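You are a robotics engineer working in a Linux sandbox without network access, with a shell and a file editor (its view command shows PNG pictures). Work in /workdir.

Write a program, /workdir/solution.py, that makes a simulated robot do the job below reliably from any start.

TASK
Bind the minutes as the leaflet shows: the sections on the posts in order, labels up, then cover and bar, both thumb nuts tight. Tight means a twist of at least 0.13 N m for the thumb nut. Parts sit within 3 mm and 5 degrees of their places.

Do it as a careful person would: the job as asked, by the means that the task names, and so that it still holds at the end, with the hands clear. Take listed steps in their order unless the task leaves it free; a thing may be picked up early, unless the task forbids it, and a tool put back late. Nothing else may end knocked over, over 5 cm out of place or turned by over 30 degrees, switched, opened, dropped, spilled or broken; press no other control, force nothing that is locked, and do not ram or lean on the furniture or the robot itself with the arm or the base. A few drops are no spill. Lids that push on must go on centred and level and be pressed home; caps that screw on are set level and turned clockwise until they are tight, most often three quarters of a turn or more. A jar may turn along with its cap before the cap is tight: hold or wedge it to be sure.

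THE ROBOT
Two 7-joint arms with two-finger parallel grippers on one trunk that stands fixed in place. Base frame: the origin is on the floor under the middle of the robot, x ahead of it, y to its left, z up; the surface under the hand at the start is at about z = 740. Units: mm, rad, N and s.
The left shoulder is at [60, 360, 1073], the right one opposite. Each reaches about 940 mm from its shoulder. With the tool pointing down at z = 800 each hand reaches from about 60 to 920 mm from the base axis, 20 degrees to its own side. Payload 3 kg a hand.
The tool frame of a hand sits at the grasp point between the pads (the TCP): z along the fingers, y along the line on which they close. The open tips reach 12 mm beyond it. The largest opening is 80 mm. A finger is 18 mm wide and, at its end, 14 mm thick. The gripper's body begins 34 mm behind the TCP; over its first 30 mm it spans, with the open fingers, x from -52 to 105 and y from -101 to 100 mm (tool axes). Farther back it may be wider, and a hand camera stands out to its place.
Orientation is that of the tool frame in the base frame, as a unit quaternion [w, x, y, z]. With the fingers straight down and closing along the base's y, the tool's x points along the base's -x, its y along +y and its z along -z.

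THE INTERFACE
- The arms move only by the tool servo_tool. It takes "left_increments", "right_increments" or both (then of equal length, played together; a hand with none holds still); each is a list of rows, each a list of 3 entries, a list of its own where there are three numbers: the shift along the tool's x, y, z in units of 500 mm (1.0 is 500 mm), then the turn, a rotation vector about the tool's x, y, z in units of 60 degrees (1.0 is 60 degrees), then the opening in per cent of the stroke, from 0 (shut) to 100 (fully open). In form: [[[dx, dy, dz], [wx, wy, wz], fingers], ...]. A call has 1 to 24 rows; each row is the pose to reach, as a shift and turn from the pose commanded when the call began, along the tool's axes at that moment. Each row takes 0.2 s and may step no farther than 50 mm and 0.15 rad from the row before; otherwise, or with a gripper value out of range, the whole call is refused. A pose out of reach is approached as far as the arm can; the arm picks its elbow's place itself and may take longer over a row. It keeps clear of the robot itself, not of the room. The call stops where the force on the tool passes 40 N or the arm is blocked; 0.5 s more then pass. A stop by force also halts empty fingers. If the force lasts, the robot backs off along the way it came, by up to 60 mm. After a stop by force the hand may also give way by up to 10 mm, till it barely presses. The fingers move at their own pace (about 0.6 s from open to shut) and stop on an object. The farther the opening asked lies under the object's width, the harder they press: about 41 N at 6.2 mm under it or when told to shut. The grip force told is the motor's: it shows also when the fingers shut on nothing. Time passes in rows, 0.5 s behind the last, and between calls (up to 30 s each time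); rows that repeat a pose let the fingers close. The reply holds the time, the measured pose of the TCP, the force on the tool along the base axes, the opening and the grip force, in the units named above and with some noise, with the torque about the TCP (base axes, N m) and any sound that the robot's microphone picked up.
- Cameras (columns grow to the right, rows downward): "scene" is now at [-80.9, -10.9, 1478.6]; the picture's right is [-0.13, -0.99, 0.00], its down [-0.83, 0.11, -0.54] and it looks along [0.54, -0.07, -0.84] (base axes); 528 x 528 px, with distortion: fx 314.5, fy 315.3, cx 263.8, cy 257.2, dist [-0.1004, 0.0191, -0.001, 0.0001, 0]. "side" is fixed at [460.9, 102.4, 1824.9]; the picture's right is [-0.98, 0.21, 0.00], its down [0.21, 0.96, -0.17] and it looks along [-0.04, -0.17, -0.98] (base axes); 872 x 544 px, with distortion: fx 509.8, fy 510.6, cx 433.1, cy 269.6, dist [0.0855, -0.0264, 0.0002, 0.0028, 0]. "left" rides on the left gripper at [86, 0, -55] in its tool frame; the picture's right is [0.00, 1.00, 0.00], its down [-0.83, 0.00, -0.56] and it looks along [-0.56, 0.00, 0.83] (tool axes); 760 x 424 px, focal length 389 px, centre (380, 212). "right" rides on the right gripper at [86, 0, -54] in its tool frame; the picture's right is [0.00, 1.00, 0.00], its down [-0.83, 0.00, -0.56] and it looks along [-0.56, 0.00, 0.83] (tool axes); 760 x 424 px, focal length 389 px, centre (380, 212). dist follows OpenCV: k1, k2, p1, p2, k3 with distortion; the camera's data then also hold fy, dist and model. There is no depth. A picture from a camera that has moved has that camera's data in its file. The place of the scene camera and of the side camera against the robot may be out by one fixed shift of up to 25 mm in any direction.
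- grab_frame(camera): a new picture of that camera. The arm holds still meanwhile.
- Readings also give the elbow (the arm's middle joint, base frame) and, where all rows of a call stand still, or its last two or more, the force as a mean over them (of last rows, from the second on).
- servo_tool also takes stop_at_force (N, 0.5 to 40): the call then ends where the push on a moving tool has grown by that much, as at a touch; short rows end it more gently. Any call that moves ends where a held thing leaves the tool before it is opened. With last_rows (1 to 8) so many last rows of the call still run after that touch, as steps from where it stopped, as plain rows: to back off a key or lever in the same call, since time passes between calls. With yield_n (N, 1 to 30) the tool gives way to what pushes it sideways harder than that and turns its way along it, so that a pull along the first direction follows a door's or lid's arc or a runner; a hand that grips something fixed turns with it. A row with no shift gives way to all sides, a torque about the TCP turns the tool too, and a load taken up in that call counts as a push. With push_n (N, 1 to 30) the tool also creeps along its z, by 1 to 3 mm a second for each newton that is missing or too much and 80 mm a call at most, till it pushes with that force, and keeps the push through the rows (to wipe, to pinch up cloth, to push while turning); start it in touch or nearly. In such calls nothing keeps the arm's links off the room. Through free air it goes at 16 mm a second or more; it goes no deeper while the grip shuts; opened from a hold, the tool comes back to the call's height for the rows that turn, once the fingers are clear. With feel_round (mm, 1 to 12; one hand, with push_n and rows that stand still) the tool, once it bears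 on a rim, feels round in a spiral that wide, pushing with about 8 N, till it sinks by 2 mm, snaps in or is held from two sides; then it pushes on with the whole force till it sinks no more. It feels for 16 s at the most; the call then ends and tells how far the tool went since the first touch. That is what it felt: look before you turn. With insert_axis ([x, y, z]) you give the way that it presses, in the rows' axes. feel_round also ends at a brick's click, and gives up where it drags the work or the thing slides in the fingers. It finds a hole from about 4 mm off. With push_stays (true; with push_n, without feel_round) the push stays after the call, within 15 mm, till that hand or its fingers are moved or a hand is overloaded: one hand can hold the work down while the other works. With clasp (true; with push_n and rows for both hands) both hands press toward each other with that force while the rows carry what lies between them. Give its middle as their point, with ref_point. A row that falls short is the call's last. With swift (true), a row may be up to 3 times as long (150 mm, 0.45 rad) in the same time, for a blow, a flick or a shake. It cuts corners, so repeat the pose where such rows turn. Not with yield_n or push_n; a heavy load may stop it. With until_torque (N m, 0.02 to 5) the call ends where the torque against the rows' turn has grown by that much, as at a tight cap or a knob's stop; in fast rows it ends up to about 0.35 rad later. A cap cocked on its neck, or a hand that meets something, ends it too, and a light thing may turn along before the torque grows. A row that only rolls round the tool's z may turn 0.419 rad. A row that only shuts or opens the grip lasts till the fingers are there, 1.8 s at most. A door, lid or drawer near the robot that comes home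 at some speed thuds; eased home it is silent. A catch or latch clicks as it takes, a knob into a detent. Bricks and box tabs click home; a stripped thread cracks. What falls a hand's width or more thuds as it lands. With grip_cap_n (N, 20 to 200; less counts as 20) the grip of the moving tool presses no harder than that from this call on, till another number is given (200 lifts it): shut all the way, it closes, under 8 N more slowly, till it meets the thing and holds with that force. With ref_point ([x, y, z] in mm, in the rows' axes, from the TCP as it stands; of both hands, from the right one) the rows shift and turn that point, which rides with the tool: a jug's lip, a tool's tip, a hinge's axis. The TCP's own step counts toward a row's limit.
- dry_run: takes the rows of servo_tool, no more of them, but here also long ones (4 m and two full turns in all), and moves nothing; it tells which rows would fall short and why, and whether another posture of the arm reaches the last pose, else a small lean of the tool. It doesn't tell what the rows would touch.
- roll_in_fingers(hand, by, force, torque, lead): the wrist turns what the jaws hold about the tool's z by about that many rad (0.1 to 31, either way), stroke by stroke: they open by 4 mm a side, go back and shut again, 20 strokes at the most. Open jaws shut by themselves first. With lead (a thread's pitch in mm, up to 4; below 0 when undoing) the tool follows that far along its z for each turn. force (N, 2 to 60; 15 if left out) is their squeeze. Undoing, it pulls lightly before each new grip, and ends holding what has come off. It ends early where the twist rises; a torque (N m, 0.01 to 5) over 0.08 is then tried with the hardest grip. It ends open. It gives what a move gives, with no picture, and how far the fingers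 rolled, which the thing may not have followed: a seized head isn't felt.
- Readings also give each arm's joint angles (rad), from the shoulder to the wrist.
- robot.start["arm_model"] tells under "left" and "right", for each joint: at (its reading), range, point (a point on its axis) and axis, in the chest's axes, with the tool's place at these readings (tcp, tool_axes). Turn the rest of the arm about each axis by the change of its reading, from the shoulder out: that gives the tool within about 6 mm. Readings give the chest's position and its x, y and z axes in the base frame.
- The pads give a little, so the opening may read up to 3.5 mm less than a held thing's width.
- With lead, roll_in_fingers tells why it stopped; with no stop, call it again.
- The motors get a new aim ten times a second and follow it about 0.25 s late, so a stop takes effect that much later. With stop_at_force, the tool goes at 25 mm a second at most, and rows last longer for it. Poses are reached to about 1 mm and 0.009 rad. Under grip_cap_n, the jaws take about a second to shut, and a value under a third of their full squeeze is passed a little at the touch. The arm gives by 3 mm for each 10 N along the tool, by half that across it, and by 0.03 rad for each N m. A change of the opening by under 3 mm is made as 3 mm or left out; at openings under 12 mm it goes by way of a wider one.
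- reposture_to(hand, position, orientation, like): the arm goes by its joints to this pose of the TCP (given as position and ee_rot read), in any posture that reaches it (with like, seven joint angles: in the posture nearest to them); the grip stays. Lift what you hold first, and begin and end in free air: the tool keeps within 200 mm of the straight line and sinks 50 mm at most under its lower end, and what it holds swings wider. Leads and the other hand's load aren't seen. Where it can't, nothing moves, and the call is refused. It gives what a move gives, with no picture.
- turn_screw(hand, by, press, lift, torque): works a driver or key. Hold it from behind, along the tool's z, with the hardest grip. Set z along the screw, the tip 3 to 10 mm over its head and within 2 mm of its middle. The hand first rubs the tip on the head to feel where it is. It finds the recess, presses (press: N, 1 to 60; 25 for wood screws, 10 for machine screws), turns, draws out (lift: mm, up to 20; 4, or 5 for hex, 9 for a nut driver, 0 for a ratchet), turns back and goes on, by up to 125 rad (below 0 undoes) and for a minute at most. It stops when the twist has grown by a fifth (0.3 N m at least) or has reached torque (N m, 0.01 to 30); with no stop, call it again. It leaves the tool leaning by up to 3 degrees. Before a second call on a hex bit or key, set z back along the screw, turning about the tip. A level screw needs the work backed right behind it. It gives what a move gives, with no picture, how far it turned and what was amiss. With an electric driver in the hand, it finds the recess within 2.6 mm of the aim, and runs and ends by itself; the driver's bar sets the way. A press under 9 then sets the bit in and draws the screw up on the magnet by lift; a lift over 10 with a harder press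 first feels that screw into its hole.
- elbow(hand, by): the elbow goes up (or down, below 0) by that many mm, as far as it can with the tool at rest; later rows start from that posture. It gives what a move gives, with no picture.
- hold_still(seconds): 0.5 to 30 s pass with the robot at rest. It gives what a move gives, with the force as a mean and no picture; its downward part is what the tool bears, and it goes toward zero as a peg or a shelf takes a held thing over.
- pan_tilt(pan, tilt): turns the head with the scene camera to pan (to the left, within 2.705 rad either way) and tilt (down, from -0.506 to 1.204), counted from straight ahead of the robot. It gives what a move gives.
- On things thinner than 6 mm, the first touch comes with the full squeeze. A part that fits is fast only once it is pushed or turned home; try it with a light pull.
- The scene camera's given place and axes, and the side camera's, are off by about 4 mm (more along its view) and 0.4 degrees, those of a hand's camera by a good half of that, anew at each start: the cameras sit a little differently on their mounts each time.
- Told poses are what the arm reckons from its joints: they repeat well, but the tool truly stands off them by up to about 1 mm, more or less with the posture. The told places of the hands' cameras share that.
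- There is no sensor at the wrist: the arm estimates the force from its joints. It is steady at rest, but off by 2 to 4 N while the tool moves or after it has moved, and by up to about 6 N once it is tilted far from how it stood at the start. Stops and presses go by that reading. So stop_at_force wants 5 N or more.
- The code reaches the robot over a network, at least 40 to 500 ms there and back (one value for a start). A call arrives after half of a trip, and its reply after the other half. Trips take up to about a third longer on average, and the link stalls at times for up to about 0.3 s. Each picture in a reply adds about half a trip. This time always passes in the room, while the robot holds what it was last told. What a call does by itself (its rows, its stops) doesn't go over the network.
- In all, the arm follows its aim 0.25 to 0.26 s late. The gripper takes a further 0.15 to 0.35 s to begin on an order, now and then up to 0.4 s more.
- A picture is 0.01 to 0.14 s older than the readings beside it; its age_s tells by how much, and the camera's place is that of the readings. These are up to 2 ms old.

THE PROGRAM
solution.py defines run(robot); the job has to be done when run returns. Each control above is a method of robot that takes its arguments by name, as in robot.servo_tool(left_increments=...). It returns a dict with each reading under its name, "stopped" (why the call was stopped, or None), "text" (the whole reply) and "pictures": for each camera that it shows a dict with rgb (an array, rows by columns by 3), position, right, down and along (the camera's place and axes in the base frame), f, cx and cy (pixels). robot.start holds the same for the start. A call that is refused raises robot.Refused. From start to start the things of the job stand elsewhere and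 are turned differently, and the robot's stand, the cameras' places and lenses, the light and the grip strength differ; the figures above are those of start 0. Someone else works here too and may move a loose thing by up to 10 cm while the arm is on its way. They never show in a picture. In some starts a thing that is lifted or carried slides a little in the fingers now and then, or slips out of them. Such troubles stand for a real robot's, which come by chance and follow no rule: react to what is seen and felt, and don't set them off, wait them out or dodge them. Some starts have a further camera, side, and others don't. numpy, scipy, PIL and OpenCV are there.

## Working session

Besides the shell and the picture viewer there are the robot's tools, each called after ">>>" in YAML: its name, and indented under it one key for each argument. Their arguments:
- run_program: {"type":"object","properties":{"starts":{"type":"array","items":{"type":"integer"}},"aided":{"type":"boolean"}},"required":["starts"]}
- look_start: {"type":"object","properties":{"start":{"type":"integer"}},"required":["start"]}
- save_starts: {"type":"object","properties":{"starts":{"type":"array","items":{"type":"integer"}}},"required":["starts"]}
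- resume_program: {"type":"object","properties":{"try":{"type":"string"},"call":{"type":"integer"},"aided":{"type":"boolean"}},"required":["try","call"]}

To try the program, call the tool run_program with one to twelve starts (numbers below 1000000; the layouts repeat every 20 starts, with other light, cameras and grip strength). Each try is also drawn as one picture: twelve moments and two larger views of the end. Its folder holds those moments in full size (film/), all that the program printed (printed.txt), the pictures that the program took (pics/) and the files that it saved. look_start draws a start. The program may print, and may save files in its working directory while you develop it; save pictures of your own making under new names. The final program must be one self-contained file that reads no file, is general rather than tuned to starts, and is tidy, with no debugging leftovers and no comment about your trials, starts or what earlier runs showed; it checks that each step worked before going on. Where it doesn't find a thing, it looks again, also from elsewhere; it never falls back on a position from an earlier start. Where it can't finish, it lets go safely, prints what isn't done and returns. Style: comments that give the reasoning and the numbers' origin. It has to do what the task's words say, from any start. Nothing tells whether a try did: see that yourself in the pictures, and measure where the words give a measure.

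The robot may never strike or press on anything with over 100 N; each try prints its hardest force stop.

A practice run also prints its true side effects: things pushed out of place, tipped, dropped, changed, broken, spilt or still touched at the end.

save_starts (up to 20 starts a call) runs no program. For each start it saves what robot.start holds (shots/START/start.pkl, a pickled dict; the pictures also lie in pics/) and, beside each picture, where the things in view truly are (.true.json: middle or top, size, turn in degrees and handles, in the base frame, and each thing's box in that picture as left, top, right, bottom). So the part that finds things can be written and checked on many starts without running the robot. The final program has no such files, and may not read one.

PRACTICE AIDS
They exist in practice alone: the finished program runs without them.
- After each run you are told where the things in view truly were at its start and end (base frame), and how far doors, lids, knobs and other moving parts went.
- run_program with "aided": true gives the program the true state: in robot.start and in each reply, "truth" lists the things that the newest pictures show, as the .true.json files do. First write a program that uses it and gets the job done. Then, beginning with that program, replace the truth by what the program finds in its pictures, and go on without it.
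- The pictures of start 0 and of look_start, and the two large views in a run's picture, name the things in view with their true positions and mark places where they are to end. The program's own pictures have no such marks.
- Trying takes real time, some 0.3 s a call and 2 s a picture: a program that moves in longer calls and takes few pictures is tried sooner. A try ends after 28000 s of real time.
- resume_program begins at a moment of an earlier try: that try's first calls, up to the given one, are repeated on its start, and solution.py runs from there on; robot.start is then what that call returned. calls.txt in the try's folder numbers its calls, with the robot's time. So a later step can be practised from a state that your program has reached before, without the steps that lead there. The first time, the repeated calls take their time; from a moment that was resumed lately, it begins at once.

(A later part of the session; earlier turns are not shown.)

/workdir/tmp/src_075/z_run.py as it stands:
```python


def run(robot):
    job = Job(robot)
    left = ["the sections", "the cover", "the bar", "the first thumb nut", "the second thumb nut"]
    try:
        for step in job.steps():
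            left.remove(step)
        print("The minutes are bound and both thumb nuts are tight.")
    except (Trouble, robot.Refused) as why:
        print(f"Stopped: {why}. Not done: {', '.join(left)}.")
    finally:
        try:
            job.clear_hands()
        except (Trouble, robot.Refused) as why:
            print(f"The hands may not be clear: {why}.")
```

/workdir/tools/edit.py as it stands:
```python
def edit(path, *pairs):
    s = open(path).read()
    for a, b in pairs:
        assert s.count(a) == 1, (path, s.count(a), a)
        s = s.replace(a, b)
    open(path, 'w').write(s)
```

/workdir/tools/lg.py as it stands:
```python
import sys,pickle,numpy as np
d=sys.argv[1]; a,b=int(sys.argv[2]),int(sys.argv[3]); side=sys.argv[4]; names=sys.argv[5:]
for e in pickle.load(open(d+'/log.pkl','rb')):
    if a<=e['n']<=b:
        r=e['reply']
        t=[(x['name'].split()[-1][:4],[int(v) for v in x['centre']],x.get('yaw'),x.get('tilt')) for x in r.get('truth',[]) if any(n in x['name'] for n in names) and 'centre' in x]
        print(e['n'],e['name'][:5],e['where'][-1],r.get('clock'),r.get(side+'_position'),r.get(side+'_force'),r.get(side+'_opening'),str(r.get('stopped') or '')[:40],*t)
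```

```bash
cd /workdir && tail -30 runs/085_start428/out.txt && python tools/lg.py runs/085_start428 415 427 left
```

```text
holes [-1.8 -9.8 20.1] [-1.8 -1.7  0.1] 0.37 0.62 [ 0.4 -1.5 -2.9]
posts [ 0.1 -0.1 -0.2] -0.39 [0.6, 0.69]
holes [-1.2  1.9  4.2] [-1.2  0.9  0.2] 0.7 0.54 [ 1.2 -1.5 -2.4]
holes [0.3 1.1 4.3] [0.3 0.1 0.3] -0.16 0.58 [ 1.2 -1.  -2.8]
holes [ 0.3 -0.5 -3. ] [ 0.3  1.3 -0.1] 0.09 0.59 [ 1.5 -0.3 -1.1]
posts [-0.2 -0.   0.2] 0.53 [0.76, 0.76]
flat [-0.08  0.17] 0.21 1.0
posts [0.2 2.4 0.3] -0.15 [0.72, 0.74]
STEP the cover 397
pair [ 0.2 -0.1  0. ] 80.0 [0.6, 0.74]
pair [1.1 0.3 0. ] 79.9 [0.51, 0.66]
bar grip [0.  0.  4.5] 18.513913858836645
sunk [-0.82 -0.36 -4.19] [-0.3 -0.8  1.2]
posts [-0.3 -0.2  0.6] 0.48 [0.7, 0.6]
STEP the bar 412
nut [0.89 0.06 0.  ] 0.62
nut grip 23.1 [-0.35 -0.    3.6 ] 32.8
tip [-0.48  1.15  0.  ] 0.65
sunk [-0.35 -0.62 -1.59] [ 0.2 -2.   6.1]
felt [-0.35 -0.52 -4.59] [-0.3  1.4  8.9]
FAILED at call 427 .py", line 1842, in g
    r = f(**kw); s.n += 1
           ~~~~~~~~~~~~^^
Refused: row 1 steps farther than a row can; nothing moved

saved end clock 917.5
415 grab_ look_close None None None None 
416 servo pick_nut 891.7 [708.6, 307.2, 784.2] [-0.4, 0.4, 1.8] 40.1 
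417 servo pick_nut 894.0 [708.0, 307.2, 766.4] [-0.5, -0.1, -0.4] 40.1 
418 servo grip 896.1 [708.0, 307.2, 766.4] [-1.1, 0.4, -0.5] 23.1 
419 servo lift_to 898.0 [707.8, 306.6, 840.3] [-1.0, -1.1, -0.6] 23.1 
420 servo look_close 901.3 [601.4, 83.2, 848.8] [-0.7, -0.2, 0.5] 23.1 
421 grab_ look_close None None None None 
422 servo set_nut 903.0 [580.6, 84.1, 828.5] [-1.2, -0.3, -0.4] 23.1 
423 servo sink_on_posts 904.7 [580.6, 84.1, 819.2] [-0.2, -0.4, 1.0] 23.1 
424 servo sink_on_posts 907.4 [581.5, 84.0, 814.8] [0.2, -2.0, 6.1] 23.1 
425 servo sink_on_posts 909.5 [581.5, 84.1, 811.8] [-0.3, 1.4, 8.9] 22.8 
426 servo release 912.2 [581.5, 84.1, 811.8] [-0.3, 0.0, -0.1] 37.7 
427 servo screw_down 915.7 [580.9, 85.1, 803.0] [-1.0, -0.1, -0.1] 37.7 
```

```bash
cd /workdir && cat src/a_core.py
```

```text
"""Binds the minutes: six sections in the leaflet's order, the cover, the bar and two thumb nuts.

The holes are only 0.6 mm wider than the posts, so every fit is guided by the left hand's camera,
which is first calibrated on the posts' tips. The right hand takes each sheet from the rack by its
top edge, hooks it on the tips at a slant and lets it down. The left hand lays the bar and screws
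on the nuts. Each step is checked, and what slips out of a hand is sought and taken anew.

Lengths are in mm and angles in degrees, unless a comment says otherwise. Scores run from 0 to 1;
their limits lie between what the sought thing gives in a picture and what its background gives.
"""
from contextlib import suppress
from itertools import combinations, product

import cv2
import numpy as np
from scipy import ndimage
from scipy.optimize import least_squares, linear_sum_assignment, minimize
from scipy.spatial.transform import Rotation

X, Y, Z = np.eye(3)
DOWN = np.diag([-1.0, 1.0, -1.0])   # fingers down, closing along y, camera toward the robot

# Sizes of the kit in mm, as measured from pictures. Heights count from the board's top.
BOARD_T = 9.0
BOARD_Z = 740.0 + BOARD_T           # on the table; refined from the post tips
PLATE = (216.0, 152.0)              # back and cover: along the spine, across it
PLATE_T, SECTION_T = 3.0, 5.0
SECTION = SECTION_LENGTH, SECTION_HEIGHT = 210.0, 150.0
HOLE_TO_EDGE = 138.0                # from the line of the holes to the far edge, in all sheets
POST_TO_SPINE, POST_GAP, POST_H = 14.0, 80.0, 50.0
POST_R, POST_TOP_R, POST_CHAMFER = 2.5, 1.6, 1.4
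HOLE_R = 2.8
BAR, BAR_T, BAR_TOP = (180.0, 20.0), 4.0, 16.0
NUT_R, NUT_H, NUT_HOLE_R = 12.0, 14.0, 2.5
KNURL_H, COLLAR_R = 10.0, 7.0       # a nut is a knurled disc on a collar; it screws on collar first
TAB_WIDTH, TAB_HEIGHT = 35.0, 11.0
SLOT_PITCH, RACK_FACE = 39.0, 8.0   # from a slot's middle to the outer faces of its two plates
RACK_PLATE = (120.0, 40.0)
BY_RACK = 45.0                      # a sheet whose foot is this near to the first slot can lean on the rack
LEAFLET_NORMAL = np.array([-0.82, 0.0, 0.57])   # it leans back by 35 degrees
SECTIONS = 6
GLARE = 245                         # a grey level from which the camera clips, and colours pale
PAIR = np.array([[-POST_GAP / 2, 0, 0], [POST_GAP / 2, 0, 0]])   # two posts or holes, from their middle


class Trouble(Exception):
    """A step failed in a way that the program cannot mend."""


class Dropped(Exception):
    """What a hand held has slipped out of it."""


# ---------------------------------------------------------------- geometry

def rot(axis, degrees):
    return Rotation.from_rotvec(np.radians(degrees) * np.asarray(axis, float)).as_matrix()


def unit(v):
    return np.asarray(v, float) / np.linalg.norm(v)


def yaw_of(axes):
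    return float(np.degrees(np.arctan2(axes[1, 0], axes[0, 0])))


def angle_between(R0, R1):
    return float(np.linalg.norm(Rotation.from_matrix(R0.T @ R1).as_rotvec()))


class Frame:
    """A level frame: an origin and a turn about the vertical, in degrees."""

    def __init__(self, origin, yaw=0.0):
        self.origin, self.yaw = np.array(origin, float), float(yaw)
        self.R = rot(Z, yaw)

    def at(self, x, y=0.0, z=0.0):
        return self.origin + self.R @ np.array([x, y, z], float)

    def points(self, local):
        return self.origin + np.asarray(local, float) @ self.R.T

    def local(self, p):
        return (np.asarray(p, float) - self.origin) @ self.R


def between(a, b):
    """The frame halfway between two points, with its x toward the second."""
    return Frame((a + b) / 2, np.degrees(np.arctan2(b[1] - a[1], b[0] - a[0])))


# ---------------------------------------------------------------- pictures

def tint(rgb):
    """Log of red and of blue over green: a colour apart from its brightness."""
    rgb = np.log(np.asarray(rgb, np.float32) + 4.0)
    return rgb[..., ::2] - rgb[..., 1:2]


class View:
    """One picture with its camera. `mount` corrects the told place (3 mm, 3 rad, camera axes)."""

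    def __init__(self, picture, mount=np.zeros(6)):
        self.picture = picture
        self.rgb = np.asarray(picture["rgb"], np.float32)
        self.smooth = cv2.GaussianBlur(self.rgb, (0, 0), 0.6)
        self.red, self.blue = np.moveaxis(tint(self.smooth), -1, 0)
        self.light = self.smooth.mean(-1)
        self.glare = self.smooth[..., 1] > GLARE
        self.f = np.array([picture["f"], picture.get("fy", picture["f"])], float)
        self.c = np.array([picture["cx"], picture["cy"]], float) - 0.5   # pixel centres
        self.told_axes = np.array([picture[k] for k in ("right", "down", "along")], float).T
        self.told_position = np.array(picture["position"], float)
        self.set_mount(mount)

    def set_mount(self, mount):
        self.position = self.told_position + self.told_axes @ mount[:3]
        self.axes = self.told_axes @ Rotation.from_rotvec(mount[3:]).as_matrix()

    def project(self, points):
        q = (np.asarray(points, float) - self.position) @ self.axes
        return q[..., :2] / np.maximum(q[..., 2:], 1e-3) * self.f + self.c

    def pixels_for(self, mm, point):
        """How many whole pixels cover this length at the point's distance."""
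        return int(np.ceil(mm * self.f[0] / ((point - self.position) @ self.axes[:, 2])))

    def pixels(self):
        """Each pixel's column and row."""
        return np.dstack(np.indices(self.light.shape)[::-1])

    def ray(self, pixels):
        q = (np.asarray(pixels, float) - self.c) / self.f
        return np.concatenate([q, np.ones(q.shape[:-1] + (1,))], -1) @ self.axes.T

    def on_plane(self, pixels, point, normal=Z):
        d = self.ray(pixels)
        return self.position + d * ((point - self.position) @ normal / (d @ normal))[..., None]

    def sample(self, points, image=None):
        """Values at 3D points (an array of rows by columns); NaN outside the picture."""
        uv = self.project(points).astype(np.float32)
        image = self.rgb if image is None else np.asarray(image, np.float32)
        return cv2.remap(image, uv[..., 0], uv[..., 1], cv2.INTER_LINEAR, borderValue=(np.nan,) * 4)


# ---------------------------------------------------------------- arms

CAMERA_AT = np.array([86.0, 0.0, -55.0])                    # in the tool frame, from the robot's data
CAMERA_AXES = rot(Y, -34.2) @ rot(Z, 90)                    # right, down, along in the tool frame


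def camera_pose(eye, target, right):
    """The tool pose that puts the hand camera at `eye`, looking at `target`."""
    along = unit(np.asarray(target, float) - eye)
    right = unit(right - along * (right @ along))
    R = np.array([right, np.cross(along, right), along]).T @ CAMERA_AXES.T
    return eye - R @ CAMERA_AT, R


class Arm:
    """One arm. Rows count from the commanded pose, so that pose is tracked beside the measured one."""

    def __init__(self, robot, side):
        self.robot, self.side = robot, side
        self.mount, self.holding, self.pushed = np.zeros(6), False, False
        self.read(robot.start)
        self.sync()
        self.asked = self.opening

    def read(self, reply):
        w, x, y, z = reply[self.side + "_ee_rot"]
        self.R_now = Rotation.from_quat([x, y, z, w]).as_matrix()
        self.p_now = np.array(reply[self.side + "_position"], float)
        self.force = np.array(reply[self.side + "_force"], float)
        self.opening = float(reply[self.side + "_opening"])
        self.reply = reply
        return reply

    def sync(self):
        self.p, self.R = self.p_now.copy(), self.R_now.copy()

    def rows(self, poses, openings):
        """In the robot's units: 500 mm, 60 degrees and per cent of the 80 mm stroke."""
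        return [[(self.R.T @ (p - self.p) / 500).tolist(),
                 (Rotation.from_matrix(self.R.T @ R).as_rotvec() / (np.pi / 3)).tolist(),
                 float(np.clip(opening / 0.8, 0, 100))] for (p, R), opening in zip(poses, openings)]

    def play(self, poses, openings=None, **options):
        """Runs poses as rows; returns why it stopped, or None."""
        openings = [self.asked] * len(poses) if openings is None else list(openings)
        # A push leaves the commanded pose in doubt by some mm, till the hand has moved clear.
        clears = self.pushed and any(np.linalg.norm(p - self.p) > 1 for p, _ in poses)
        self.pushed = "push_n" in options or (self.pushed and not clears)
        for i in range(0, len(poses), 24):
            part = poses[i:i + 24]
            rows = self.rows(part, openings[i:i + 24])
            self.read(self.robot.servo_tool(**{self.side + "_increments": rows}, **options))
            self.p, self.R = np.array(part[-1][0], float), part[-1][1]
            self.asked = float(openings[i:i + 24][-1])
            if self.holding and (self.opening < 1.0 or "left the tool" in (self.reply["stopped"] or "")):
                self.holding = False
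                self.sync()
                raise Dropped
            # The arm gives by 3 mm for 10 N; what is beyond that, it could not reach.
            short = (np.linalg.norm(self.p_now - self.p) > 3 + 0.3 * np.linalg.norm(self.force)
                     or angle_between(self.R_now, self.R) > 0.08)
            if self.reply["stopped"] or short:
                self.sync()
                return self.reply["stopped"] or "fell short"
        if clears or "push_n" in options:
            self.sync()
        return None

    def steps(self, way, step, turn):
        poses, (p0, R0) = [], (self.p, self.R)
        for p, R in way:
            w = Rotation.from_matrix(R0.T @ R).as_rotvec()
            n = max(1, int(np.ceil(max(np.linalg.norm(p - p0) / step, np.linalg.norm(w) / turn))))
            poses += [(p0 + (p - p0) * k / n, R0 @ Rotation.from_rotvec(w * k / n).as_matrix())
                      for k in range(1, n + 1)]
            p0, R0 = p, R
        return poses

    def follow(self, way, step=40.0, turn=0.13, settle=0, **options):
        """Straight lines through (position, orientation) pairs, in rows under the robot's limits
        of 50 mm and 0.15 rad. `settle` repeats the last row, as the arm follows 0.25 s late."""
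        poses = self.steps(way, step, turn)
        return self.play(poses + poses[-1:] * settle, **options)

    def go(self, p, R=None, **options):
        return self.follow([(np.array(p, float), self.R if R is None else R)], **options)

    def travel(self, p, R, height, exact=True, **options):
        """Up to `height` if it is lower, over, and down to the pose. If `exact`, it has to get there."""
        top = max(height, p[2])
        way = [(np.r_[self.p[:2], top], self.R)] if self.p[2] < top - 1 else []
        stopped = self.follow(way + [(np.r_[p[:2], top], R), (np.array(p, float), R)], **options)
        if stopped and self.go(p, R, step=20.0, settle=2) and exact:
            raise Trouble(f"the {self.side} hand did not get to {np.round(p)}: {stopped}")

    def reaches(self, p, R):
        reply = self.robot.dry_run(**{self.side + "_increments": self.rows([(p, R)], [self.asked])})
        return "short" not in reply["text"]

    def raise_elbow(self):
        self.read(self.robot.elbow(hand=self.side, by=200))
        self.sync()
        if self.holding and self.opening < 1.0:
            self.holding = False
            raise Dropped

    def tilt_to(self, p, R):
        """Tilts the hand in two halves, with the elbow kept high. Under a low elbow the wrist
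        can bend the other way, and then the forearm hangs low enough to meet the standing sheets."""
        poses = self.steps([(p, R)], 40.0, 0.13)
        for half in (poses[:len(poses) // 2], poses[len(poses) // 2:]):
            self.raise_elbow()
            self.play(half)
        self.raise_elbow()

    def lift(self, by, **options):
        return self.go(self.p + by * Z, **options)

    def lift_to(self, z, **options):
        return self.go(np.r_[self.p[:2], z], **options)

    def fingers(self, opening, rows=2, **options):
        return self.play([(self.p, self.R)] * rows, [opening] * rows, **options)

    def grip(self, width, slack=2.0):
        """Shuts the fingers. They hold the thing if they stop near its width; the pads give a little."""
        self.fingers(0.0, rows=4)
        self.holding = max(width - 4.0, 1.0) < self.opening < width + slack
        return self.holding

    def release(self, opening):
        self.holding = False
        self.fingers(opening, rows=3)

    def open_slowly(self):
        self.holding = False
        self.play([(self.p, self.R)] * 8, np.linspace(8, 80, 8))

    def look(self):
        reply = self.robot.grab_frame(camera=self.side)
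        return View(reply["pictures"][self.side], self.mount)
```

```bash
cd /workdir && cat src/g_nuts.py src/z_run.py
```

```text
class Job(Threading):
    """The bar and the nuts, and the whole job in its order."""

    def set_down(self, spot):
        """Puts what the left hand holds down, with the TCP at `spot`."""
        hand = self.left
        hand.travel(spot + 12 * Z, hand.R, self.floor + LOW)
        hand.lift(-11.5, step=4.0, settle=1, stop_at_force=10)
        hand.release(hand.opening + 16)
        hand.lift(40)

    def sink_on_posts(self, touch):
        """Lowers the held part by 4.6 mm from `touch`, where it meets the tips' level. If it bears
        on a tip instead, it pushes, and then feels round for the hole. Returns whether it is on."""
        hand = self.left
        hand.go(touch + 3 * Z, step=8.0, settle=2, stop_at_force=12)
        hand.go(touch - 4.6 * Z, step=1.0, settle=1, stop_at_force=12)
        print("sunk", hand.p_now - touch, hand.force)  # DBG
        if hand.p_now[2] < touch[2] - 2:
            return True
        for options in ({}, {"feel_round": 4}):
            hand.play([(hand.p, hand.R)] * 5, push_n=8, **options)
            print("felt", hand.p_now - touch, hand.force)  # DBG
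            if hand.p_now[2] < touch[2] - 3:
                return True
        return False

    # ------------------------------------------------------------ bar

    def see_pair(self, view, guess, find, reach):
        """The frame between two holes or tips that lie level at the height of `guess`, or None."""
        found = [find(view, point, reach) for point in guess.points(PAIR)]
        a, b = view.on_plane(np.array([pixel for pixel, _ in found]), guess.origin)
        print("pair", guess.local((a + b) / 2).round(1), round(np.linalg.norm(b - a), 1), [round(s, 2) for _, s in found])  # DBG
        if min(score for _, score in found) < 0.4 or abs(np.linalg.norm(b - a) - POST_GAP) > 1.5:
            return None
        return between(a, b)

    def see_bar(self):
        """The middle of the bar's top and its axes, or None. Unless it lies level at the expected
        height, a second picture from beside it tells each hole's height."""
        guess = self.bar
        views = [self.look_close(guess.origin, guess.R @ DOWN)]
        level = self.see_pair(views[0], guess, find_hole, 5.0)
        if level is not None:
            return level.origin, level.R
        views.append(self.look_close(guess.at(0, 50, 20), guess.R @ DOWN))
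        a, b = (triangulate(views, [find_hole(view, hole, 10.0)[0] for view in views])
                for hole in guess.points(PAIR))
        print("sloped", self.posts.local([a, b]).round(1), np.linalg.norm(b - a).round(1))  # DBG
        if abs(np.linalg.norm(b - a) - POST_GAP) > 2:
            return None
        along, across = unit(b - a), unit(np.cross(Z, b - a))
        return (a + b) / 2, np.column_stack([along, across, np.cross(along, across)])

    def draw_out(self, middle, axes, y):
        """Where a finger has no room beside the bar, two fingertips press on it and draw it to `y`
        from the posts. The arm gives by 2 mm, which makes 7 N."""
        P, hand = self.posts, self.left
        press = middle + 3 * np.sign(y) * axes[:, 1] + (FINGER_TIP - 2) * Z
        hand.asked = 80.0
        hand.travel(press + 10 * Z, axes @ ACROSS, self.floor + LOW)
        hand.go(press, step=3.0, settle=1, stop_at_force=25)
        hand.go(np.r_[P.at(0, y)[:2], hand.p[2]], P.R @ ACROSS, step=5.0, turn=0.05, stop_at_force=25)
        hand.lift(70)

    def pick_bar(self, middle, axes):
        """Takes the bar between its holes. Returns the TCP's place in the bar's frame, or None."""
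        hand, R = self.left, axes @ DOWN
        ground = self.floor + self.stack * (middle[2] > self.floor + self.stack)
        points = self.obstacles(ground, self.nuts)
        grips = [middle + axes @ [x, 0, 4.5] for x in (0, -12, 12, -24, 24)]
        grips = [np.r_[p[:2], max(p[2], ground + FINGER_TIP + 1.2)] for p in grips]
        p = max(grips, key=lambda p: min(room(points, p, R), 4.0))
        print("bar grip", (p - middle) @ axes, room(points, p, R))  # DBG
        if room(points, p, R) < 0:
            self.draw_out(middle, axes, 80.0 if ground == self.floor else -50.0)
            return None
        hand.travel(p + 15 * Z, R, hand.p[2] - 25)
        hand.go(p, step=8.0, settle=3, stop_at_force=10)
        if not hand.grip(BAR[1]):
            hand.release(BAR[1] + 14)
            return None
        grip = (hand.p_now - middle) @ axes * [1, 0, 1]         # the closing fingers centre the bar
        hand.lift_to(self.floor + LOW, step=15.0)
        return grip

    def lay_bar(self):
        hand = self.left
        for attempt in range(10):
            if attempt:
                self.find_bar()
                self.measure_posts()
            close = self.look_close(self.posts.origin, self.posts.R @ DOWN)
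            self.posts = P = self.see_pair(close, self.posts, find_tip, 3.0) or self.posts
            with suppress(Dropped):                     # a bar that slips out may fall on to the posts
                hand.asked = BAR[1] + 14
                seen = self.see_bar()
                grip = seen and self.pick_bar(*seen)
                if grip is None:
                    continue
                touch = P.at(*grip) + BAR_T * Z
                hand.travel(touch + 20 * Z, P.R @ DOWN, self.floor + LOW)
                if not self.sink_on_posts(touch):
                    self.set_down(self.rests.at(*grip))
                    continue
                hand.release(BAR[1] + 16)
                hand.lift(50)
            hand.asked = 80.0
            if self.bar_is_on():
                self.bar = None
                return
        raise Trouble("the bar did not go on the posts")

    def bar_is_on(self):
        view = self.measure_posts()
        top = Frame(self.posts.at(0, 0, self.stack + BAR_T - POST_H), self.posts.yaw)
        return any(shows_strip(view, mask, top) for mask in metal_masks(view))

    # ------------------------------------------------------------ nuts

    def free_spot(self, others):
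        """A place on the board beyond the bar's rests, away from the other nut."""
        spots = [self.rests.at(x, y, -BAR_TOP) for y in (100, 150) for x in (0, -65, 65)]
        return next(spot for spot in spots if all(np.linalg.norm(spot - top) > 60 for top in others))

    def right_nut(self, aslant, guess, others):
        """Turns a nut that lies on its top or its side by 73 degrees, collar downward; it falls on by
        itself to its side or its foot. The leans are the most that keep the camera and the body off the
        board. Where the leaning hand has no room, it carries the nut out. Returns whether it had to."""
        hand, hold, leans = self.left, np.array([3.0, 0.0, 10.0]), {-25: 48, 48: -25, 0: 0}
        above = self.look_from(hand, guess + 180 * Z, guess, self.home.R @ X, self.floor + LOW, settle=3)
        grounds = self.floor + np.array([self.stack] if self.is_over_binder(guess) else [0, -BOARD_T])
        overlap, ground, middle, collar = fit_tumbled_nut([above, aslant], guess, grounds)
        if overlap < 0.7 or collar[2] < -0.5:
            return False
        if collar[2] > 0.5:
            turns = [(yaw, lean, 9 * (lean == 0)) for yaw in YAWS for lean in (-25, 0)]
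        else:
            toward = between(middle, middle + collar).yaw - self.home.yaw
            turns = [(toward + half_turns * 180, lean, 9 * (lean == 0))
                     for half_turns in range(-2, 2) for lean in (48 if half_turns % 2 else -25, 0)]
        turns = [turn for turn in turns if YAWS[0] - 10 <= turn[0] <= YAWS[-1] + 10]
        lean, p, R = self.roomiest(middle, hold, ground, others, turns)
        print("righting", lean, round(yaw_of(-R)), self.posts.local(middle))  # DBG
        hand.travel(p + 25 * Z, R, self.floor + LOW + 40)
        hand.go(p, step=5.0, settle=2, stop_at_force=10)
        if hand.grip(2 * NUT_R):
            hand.follow([(hand.p + 80 * Z, R), (hand.p + 80 * Z, self.home.R @ ACROSS)], step=15.0)
            spot = self.free_spot(others) + (NUT_R + 1.5) * Z
            _, p, R = self.roomiest(spot, hold, self.floor, others,
                                    [(yaw, leans[lean], 0.02 * abs(yaw + 135)) for yaw in YAWS])
            hand.travel(p + 25 * Z, R, hand.p[2])
            hand.go(p, step=5.0, settle=2, stop_at_force=10)
        hand.release(2 * NUT_R + 16)
        hand.follow([(hand.p + 80 * Z, R), (hand.p + 80 * Z, self.home.R @ ACROSS)])
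        return True

    def pick_nut(self, guess):
        """Takes a loose nut. Returns the way from its top to the TCP, or None."""
        hand, others = self.left, [other for other in self.nuts if other is not guess]
        turns = [(yaw, lean, 0.25 * abs(lean) + 0.01 * abs(yaw - self.nut_yaw))
                 for yaw, lean in product(YAWS, (0, -8, 8, -15, 15))]
        _, _, R = self.roomiest(guess + NUT_GRIP * Z, np.zeros(3), guess[2] - NUT_H, others, turns)
        hand.asked = 2 * NUT_R + 16
        view = self.look_close(guess, R)
        top = self.see_nut(view, guess)
        turned = (top is None or self.tumbled) and self.right_nut(view, guess, others)
        if turned or top is None:
            self.nut_yaw = (self.nut_yaw - 60) % -180           # the next look is from another side
            return None
        hand.travel(top + 20 * Z, R, hand.p[2])
        hand.go(top + NUT_GRIP * Z, step=8.0, settle=3, stop_at_force=10)
        if not hand.grip(2 * NUT_R):
            hand.release(2 * NUT_R + 16)
            return None
        grip = hand.p_now - top
        grip -= R[:, 1] * (grip @ R[:, 1])              # the closing fingers centre the nut
        print("nut grip", hand.opening, grip, hand.reply["left_grasp_force"])  # DBG
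        self.nuts = others
        hand.lift_to(self.floor + LOW, step=15.0)
        return grip

    def put_nut_aside(self, grip):
        top = self.free_spot(self.nuts) + NUT_H * Z
        self.set_down(top + grip)
        self.nuts.append(top)

    def clear_nuts(self):
        """Moves nuts out of the back's way and from beside the bar's middle."""
        for _ in range(8):
            in_way = [top for top, (x, y, _) in zip(self.nuts, self.rests.local(self.nuts))
                      if (abs(x) < 135 and y < 0) or np.hypot(x, y) < 55]
            if not in_way:
                return
            try:
                grip = self.pick_nut(in_way[0])
                if grip is not None:
                    self.put_nut_aside(grip)
                    continue
            except Dropped:
                print("DROPPED")  # DBG
                self.tumbled = True
            self.find_nuts()
        raise Trouble("a thumb nut could not be moved out of the way")

    def set_nut(self, end):
        """Sets a nut on one post, where it sinks by 4.5 mm to the thread's start. Returns that tip."""
        hand = self.left
        for attempt in range(10):
            if attempt and any(self.nut_on):            # that nut hides its tip
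                self.see_set_nut(1 - end)
            elif attempt:
                self.measure_posts()
            if attempt or not self.nuts:
                self.find_nuts()
            try:
                grip = self.pick_nut(self.nuts[0])
                if grip is None:
                    continue
                tip = self.posts.points(PAIR)[end]
                view = self.look_close(tip, hand.R)
                pixel, score = find_tip(view, tip, 4.0)
                print("tip", view.on_plane(pixel, tip) - tip, round(score, 2))  # DBG
                tip = view.on_plane(pixel, tip)
                if score > 0.4 and not hand.go(tip + grip + (NUT_H + 12) * Z):
                    if self.sink_on_posts(tip + grip + NUT_H * Z):
                        shift = np.r_[(hand.p_now - grip - tip)[:2], 0.0]       # feeling drags the binder
                        hand.release(2 * NUT_R + 14)
                        self.nut_on[end] = True
                        return tip + shift * (np.linalg.norm(shift) > 1.5)
                self.put_nut_aside(grip)
            except Dropped:
                print("DROPPED")  # DBG
                self.tumbled = True
        raise Trouble("a thumb nut did not go on its post")

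    def stroke(self, axis):
        """One clockwise stroke of 240 degrees about `axis`. So long a stroke keeps the loose binder
        from creeping away. Returns whether the nut was between the fingers."""
        hand = self.left

        def roll(*yaws):
            return hand.follow([(axis, self.home.R @ rot(Z, yaw) @ DOWN) for yaw in yaws], turn=0.4)
        if roll(-70, 50):
            return False
        # At 32 N the pads slip on the knurl at about 0.27 N m: well tight, and safe for the thread.
        hand.fingers(0.0, grip_cap_n=32)
        if abs(hand.opening - 2 * NUT_R) > 4 or hand.go(axis) or roll(-70, -190):
            return False
        gripped = abs(hand.opening - 2 * NUT_R) < 4
        hand.fingers(2 * NUT_R + 14)
        return gripped

    def is_tight(self):
        """Single readings of the twist are too rough, so the robot's own test tries the nut."""
        hand = self.left
        hand.go(hand.p, self.home.R @ ACROSS, turn=0.4)
        hand.read(self.robot.roll_in_fingers(hand="left", by=1.0, force=20, torque=TIGHT + 0.04, lead=0.8))
        hand.sync()
        print("tight", hand.reply["stopped"], [l for l in hand.reply["text"].split("\n") if "rolled" in l])  # DBG
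        return "rose to the torque" in (hand.reply["stopped"] or "")

    def screw_down(self, end, tip):
        """The thread takes six and a half turns, or ten strokes; from then on the nut is tried.
        Returns False if the nut has come off."""
        hand, strokes = self.left, 0
        above = (self.stack + BAR_T + NUT_H + 4.5 - POST_H) * Z     # the pads hold the nut all the way down
        hand.go(tip + above, self.home.R @ ACROSS, step=5.0)
        for _ in range(20):
            if self.stroke(tip + above):
                strokes += 1
                if strokes >= 10 and self.is_tight():
                    self.leave_nut()
                    return True
            else:
                hand.release(2 * NUT_R + 24)
                self.leave_nut()
                tip = self.see_set_nut(end)
                if tip is None:
                    return False
                hand.asked = 2 * NUT_R + 14
                hand.travel(tip + above, self.home.R @ ACROSS, self.floor + LOW, step=15.0)
        raise Trouble("a thumb nut did not get tight")

    def leave_nut(self):
        hand = self.left
        hand.follow([(hand.p + 50 * Z, hand.R), (hand.p + 50 * Z, self.home.R @ ACROSS)], grip_cap_n=200)

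    def see_set_nut(self, end):
        """Finds the binder anew, then the nut on one of its posts. Returns that post's tip, or None."""
        self.find_binder()
        tip = self.posts.points(PAIR)[end]
        top = tip + 6 * Z                               # halfway between a loose nut's top and a tight one's
        for eye in ([0, 0, 150], [-30, 0, 180]):
            view = self.look_from(self.left, top + eye, top, self.posts.R @ Y, self.floor + 200, settle=3)
            seen, score = fit_nut(view, top, 12.0)
            print("set nut", seen - top, round(score, 2))  # DBG
            if score > 0.25:
                self.posts = Frame(self.posts.origin + seen - top, self.posts.yaw)
                return tip + seen - top
        return None

    def fasten(self, end):
        for _ in range(3):
            if self.screw_down(end, self.set_nut(end)):
                return
            self.nut_on[end], self.nuts, self.tumbled = False, [], True
        raise Trouble("a thumb nut does not stay on its post")

    # ------------------------------------------------------------ all of it

    def prepare(self):
        self.left.fingers(80.0)
        for _ in range(3):
            self.find_binder()
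            if self.calibrate():
                break
        else:
            raise Trouble("the posts could not be measured")
        self.home = self.posts
        order = self.read_order()
        print(order)  # DBG
        self.find_bar()
        self.rests = self.bar
        self.find_nuts()
        self.clear_nuts()
        self.read_rack()
        self.measure_posts()
        return order

    def steps(self):
        """Does the job, and yields the name of each step when it is done."""
        for colour in self.prepare():
            print("---", colour)  # DBG
            self.bind(colour)
        yield "the sections"
        self.bind("navy")
        self.park(self.right)
        self.push_home()
        yield "the cover"
        self.lay_bar()
        yield "the bar"
        for end, name in enumerate(("the first thumb nut", "the second thumb nut")):
            self.fasten(end)
            yield name

    def clear_hands(self):
        """Sets down what is still held where the hand is, opens, and moves both hands away."""
        for hand in (self.left, self.right):
            if hand.holding:
                with suppress(Dropped):
                    hand.lift_to(self.floor + FINGER_TIP, step=10.0, stop_at_force=6)
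            hand.release(hand.opening + 16)
            self.park(hand)


def run(robot):
    job = Job(robot)
    undone = ["the sections", "the cover", "the bar", "the first thumb nut", "the second thumb nut"]
    try:
        for step in job.steps():
            undone.remove(step)
        print("The minutes are bound and both thumb nuts are tight.")
    except Exception as why:        # whatever stops the job, the hands have to let go and clear
        print(f"Stopped: {why}. Not done: {', '.join(undone)}.")
    try:
        job.clear_hands()
    except (Trouble, robot.Refused) as why:
        print(f"The hands may not be clear: {why}.")
```

```bash
cd /workdir && grep -n "turn=" src/*.py && python - <<'E'
import sys; sys.path.insert(0,'tools')
from edit import edit
edit('src/a_core.py',("""            n = max(1, int(np.ceil(max(np.linalg.norm(p - p0) / step, np.linalg.norm(w) / turn))))
""","""            only_rolls = np.linalg.norm(np.r_[p - p0, w[:2]]) < 1e-6      # only such rows may turn farther
            most = turn if only_rolls else min(turn, 0.13)
            n = max(1, int(np.ceil(max(np.linalg.norm(p - p0) / step, np.linalg.norm(w) / most))))
"""))
E
./mk.sh x6 && echo BUILT; cat mk.sh; cat tools/dev.py tools/x6.py
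```

```text
src/a_core.py:227:    def follow(self, way, step=40.0, turn=0.13, settle=0, **options):
src/e_fallen.py:160:        hand.go(np.r_[goal.at(aside)[:2], hand.p[2]], goal.R @ across, step=5.0, turn=0.05,
src/e_fallen.py:219:        hand.follow([swing.pose(rise, 1.2) for rise in rises], step=3.0, turn=0.03)
src/f_sheets.py:70:        hand.follow(way + [pose(-160, last)], step=4.0, turn=0.03)
src/g_nuts.py:66:        hand.go(np.r_[P.at(0, y)[:2], hand.p[2]], P.R @ ACROSS, step=5.0, turn=0.05, stop_at_force=25)
src/g_nuts.py:246:            return hand.follow([(axis, self.home.R @ rot(Z, yaw) @ DOWN) for yaw in yaws], turn=0.4)
src/g_nuts.py:260:        hand.go(hand.p, self.home.R @ ACROSS, turn=0.4)
BUILT
#!/bin/sh
# usage: mk.sh [experiment]; without one, the final program
cd /workdir
if [ -n "$1" ]; then cat src/[a-y]_*.py tools/dev.py tools/$1.py > solution.py; else cat src/[a-z]_*.py | grep -v '# DBG$' > solution.py; fi
python -m py_compile solution.py


import pickle, traceback
def save(job, tag):
    d = {k: v for k, v in job.__dict__.items() if k not in ('robot', 'left', 'right') and not callable(v)}
    enc = lambda v: ('F', v.origin, v.yaw) if isinstance(v, Frame) else {k: enc(x) for k, x in v.items()} if isinstance(v, dict) else tuple(enc(x) for x in v) if isinstance(v, tuple) else v
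    d = enc(d); d['arms'] = [(a.p, a.R, a.asked, a.mount) for a in (job.left, job.right)]
    pickle.dump(d, open(tag + '.pkl', 'wb'))
    print('saved', tag, 'clock', job.robot.hold_still(seconds=0.5)['clock'])
def restore(robot, path):
    job = Job(robot); d = pickle.load(open(path, 'rb'))
    dec = lambda v: (Frame(v[1], v[2]) if len(v) == 3 and isinstance(v[0], str) and v[0] == 'F' else tuple(dec(x) for x in v)) if isinstance(v, tuple) else {k: dec(x) for k, x in v.items()} if isinstance(v, dict) else v
    for a, s in zip((job.left, job.right), d.pop('arms')): a.p, a.R, a.asked, a.mount = s
    job.__dict__.update(dec(d))
    if hasattr(job, 'top'): job.tops = [job.top]
    return job
def T(arm, name):
    return [(t['centre'], t.get('yaw'), t.get('tilt'), t.get('foot_top_z')) for t in arm.reply.get('truth', []) if name in t['name']]
np.set_printoptions(precision=2, suppress=True, linewidth=200)
class Logged:
    def __init__(s, robot): s._r = robot; s.log = []; s.start = robot.start; s.Refused = robot.Refused; s.n = 0
    def __getattr__(s, name):
        f = getattr(s._r, name)
        def g(**kw):
            r = f(**kw); s.n += 1
            fr = traceback.extract_stack()[:-1]
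            where = [x.name for x in fr if x.name not in ('play', 'follow', 'go', 'travel', 'run', 'do', '<module>', 'lift', 'fingers', 'look')][-2:]
            s.log.append(dict(n=s.n, name=name, where=where, kw={k: v for k, v in kw.items() if 'incr' not in k}, reply={k: v for k, v in r.items() if k not in ('pictures',)}))
            if r.get('stopped') or 'sound' in r.get('text', '') or 'heard' in r.get('text', ''): print('!!', s.n, where[-1], str(r.get('stopped'))[:90], [l for l in r['text'].split('\n') if 'sound' in l or 'heard' in l])
            return r
        return g
    def dump(s): pickle.dump(s.log, open('log.pkl', 'wb'))
import builtins
_out = []
def print(*a, end='\n'): _out.append(' '.join(str(x) for x in a) + end)
def restore_any(robot):
    import glob
    best = None
    for f in glob.glob('/workdir/runs/*/end.pkl') + glob.glob('/workdir/runs/*/drop_*.pkl'):
        a = pickle.load(open(f, 'rb'))['arms']
        e = np.linalg.norm(a[0][0] - robot.start['left_position']) + np.linalg.norm(a[1][0] - robot.start['right_position'])
        if best is None or e < best[0]: best = e, f
    print('state', best)
    return restore(robot, best[1])
def finish(robot, tail=900):
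    robot.dump(); open('out.txt', 'w').write(''.join(_out)); builtins.print(''.join(_out)[-tail:])
def true_sheet(job, colour, reply=None):
    reply = reply or job.robot.log[-1]['reply']
    t = [x for x in reply.get('truth', []) if (colour if colour != 'navy' else 'cover') in x['name']]
    return t[0] if t else None
def run(robot):
    robot = Logged(robot); job = Job(robot); mend = job.mend; notes = []
    def mend2(colour):
        if not any(colour in n for n in notes[-1:]): save(job, f'drop_{robot.n + 1}')
        notes.append(f'{colour}@{robot.n}'); return mend(colour)
    job.mend = mend2
    try:
        for s in job.steps(): print('STEP', s, robot.n)
        end = 'DONE'
    except Exception as e:
        end = f'FAILED at call {robot.n} ' + traceback.format_exc()[-300:]
    print(end)
    try: save(job, 'end')
    except Exception as e: builtins.print(e)
    try: job.clear_hands()
    except Exception as e: print('clear', repr(e))
    robot.dump(); text = ''.join(_out)
    open('out.txt', 'w').write(text); builtins.print(end, notes, 'slips', text.count('left the tool'), 'hookfails', text.count('HOOK FAILED'))
```

```bash
cd /workdir && cat src/b_see.py
```

```text
# ---------------------------------------------------------------- outlines

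def circle(centre, radius, axes=np.eye(3), count=48):
    a = np.linspace(0, 2 * np.pi, count, endpoint=False)
    return centre + radius * (np.outer(np.cos(a), axes[:, 0]) + np.outer(np.sin(a), axes[:, 1]))


def outline(view, points, count=72):
    """Evenly spaced pixels round the silhouette of a convex body, and their outward normals."""
    hull = cv2.convexHull(view.project(points).astype(np.float32))[:, 0].astype(float)
    hull = np.vstack([hull, hull[:1]])
    run = np.r_[0, np.cumsum(np.linalg.norm(np.diff(hull, axis=0), axis=1))]
    s = np.linspace(0, run[-1], count, endpoint=False)
    pixels = np.column_stack([np.interp(s, run, hull[:, k]) for k in (0, 1)])
    along = np.roll(pixels, -1, 0) - np.roll(pixels, 1, 0)
    normals = along[:, ::-1] * [1, -1] / np.linalg.norm(along, axis=1)[:, None]
    return pixels, normals * np.sign(np.sum(normals * (pixels - pixels.mean(0))))


def colours_at(image, pixels):
    flat = np.asarray(pixels, float).reshape(-1, 2)[:, ::-1].T
    found = [ndimage.map_coordinates(image[..., k], flat, order=1, mode="nearest") for k in range(3)]
    return np.stack(found, -1).reshape(np.shape(pixels)[:-1] + (3,))


def outline_score(image, pixels, normals, shifts):
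    """How well an outline fits at each shift, from 0 to 1: a step across it, calm just outside."""
    at = pixels + np.asarray(shifts, float)[..., None, :]
    inner, outer, near, far = (colours_at(image, at + t * normals) for t in (-1.0, 1.0, 3.0, 8.0))
    step, *unrest = (np.linalg.norm(outer - other, axis=-1) for other in (inner, near, far))
    return np.mean(step / (step + 0.8 * sum(unrest) + 8.0), -1)     # 8 grey levels for the grain


def fit_outline(image, pixels, normals, reach):
    """The shift in pixels, at most `reach`, that lays an outline on the picture's edges, and its score."""
    grid = np.stack(np.mgrid[-reach:reach + 1, -reach:reach + 1], -1).reshape(-1, 2).astype(float)
    scores = outline_score(image, pixels, normals, grid)
    shift, score = grid[np.argmax(scores)], float(scores.max())
    # To a fraction of a pixel: along each normal, the edge is where the colour has gone half the
    # way from the outside's. Blur makes things look a little larger or smaller, so the size is free.
    t, fit = np.arange(3.0, -1.6, -0.25), np.r_[shift, 0.0]
    for _ in range(3):
        across = colours_at(image, pixels[:, None] + fit[:2] + (t + fit[2])[:, None] * normals[:, None])
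        change = np.linalg.norm(across - across[:, :3].mean(1, keepdims=True), axis=-1)
        change = np.maximum.accumulate(change, axis=1) + 1e-6 * np.arange(len(t))
        edge = np.array([np.interp(c[-1] / 2, c, t) for c in change])
        trust = change[:, -1] / (change[:, -1] + 12.0)

        def miss(s):
            return np.r_[trust * (normals @ s[:2] + s[2] - edge), 0.5 * (fit[2] + s[2])]
        fit = fit + least_squares(miss, np.zeros(3), loss="soft_l1", f_scale=0.3).x
    return fit[:2], score
```

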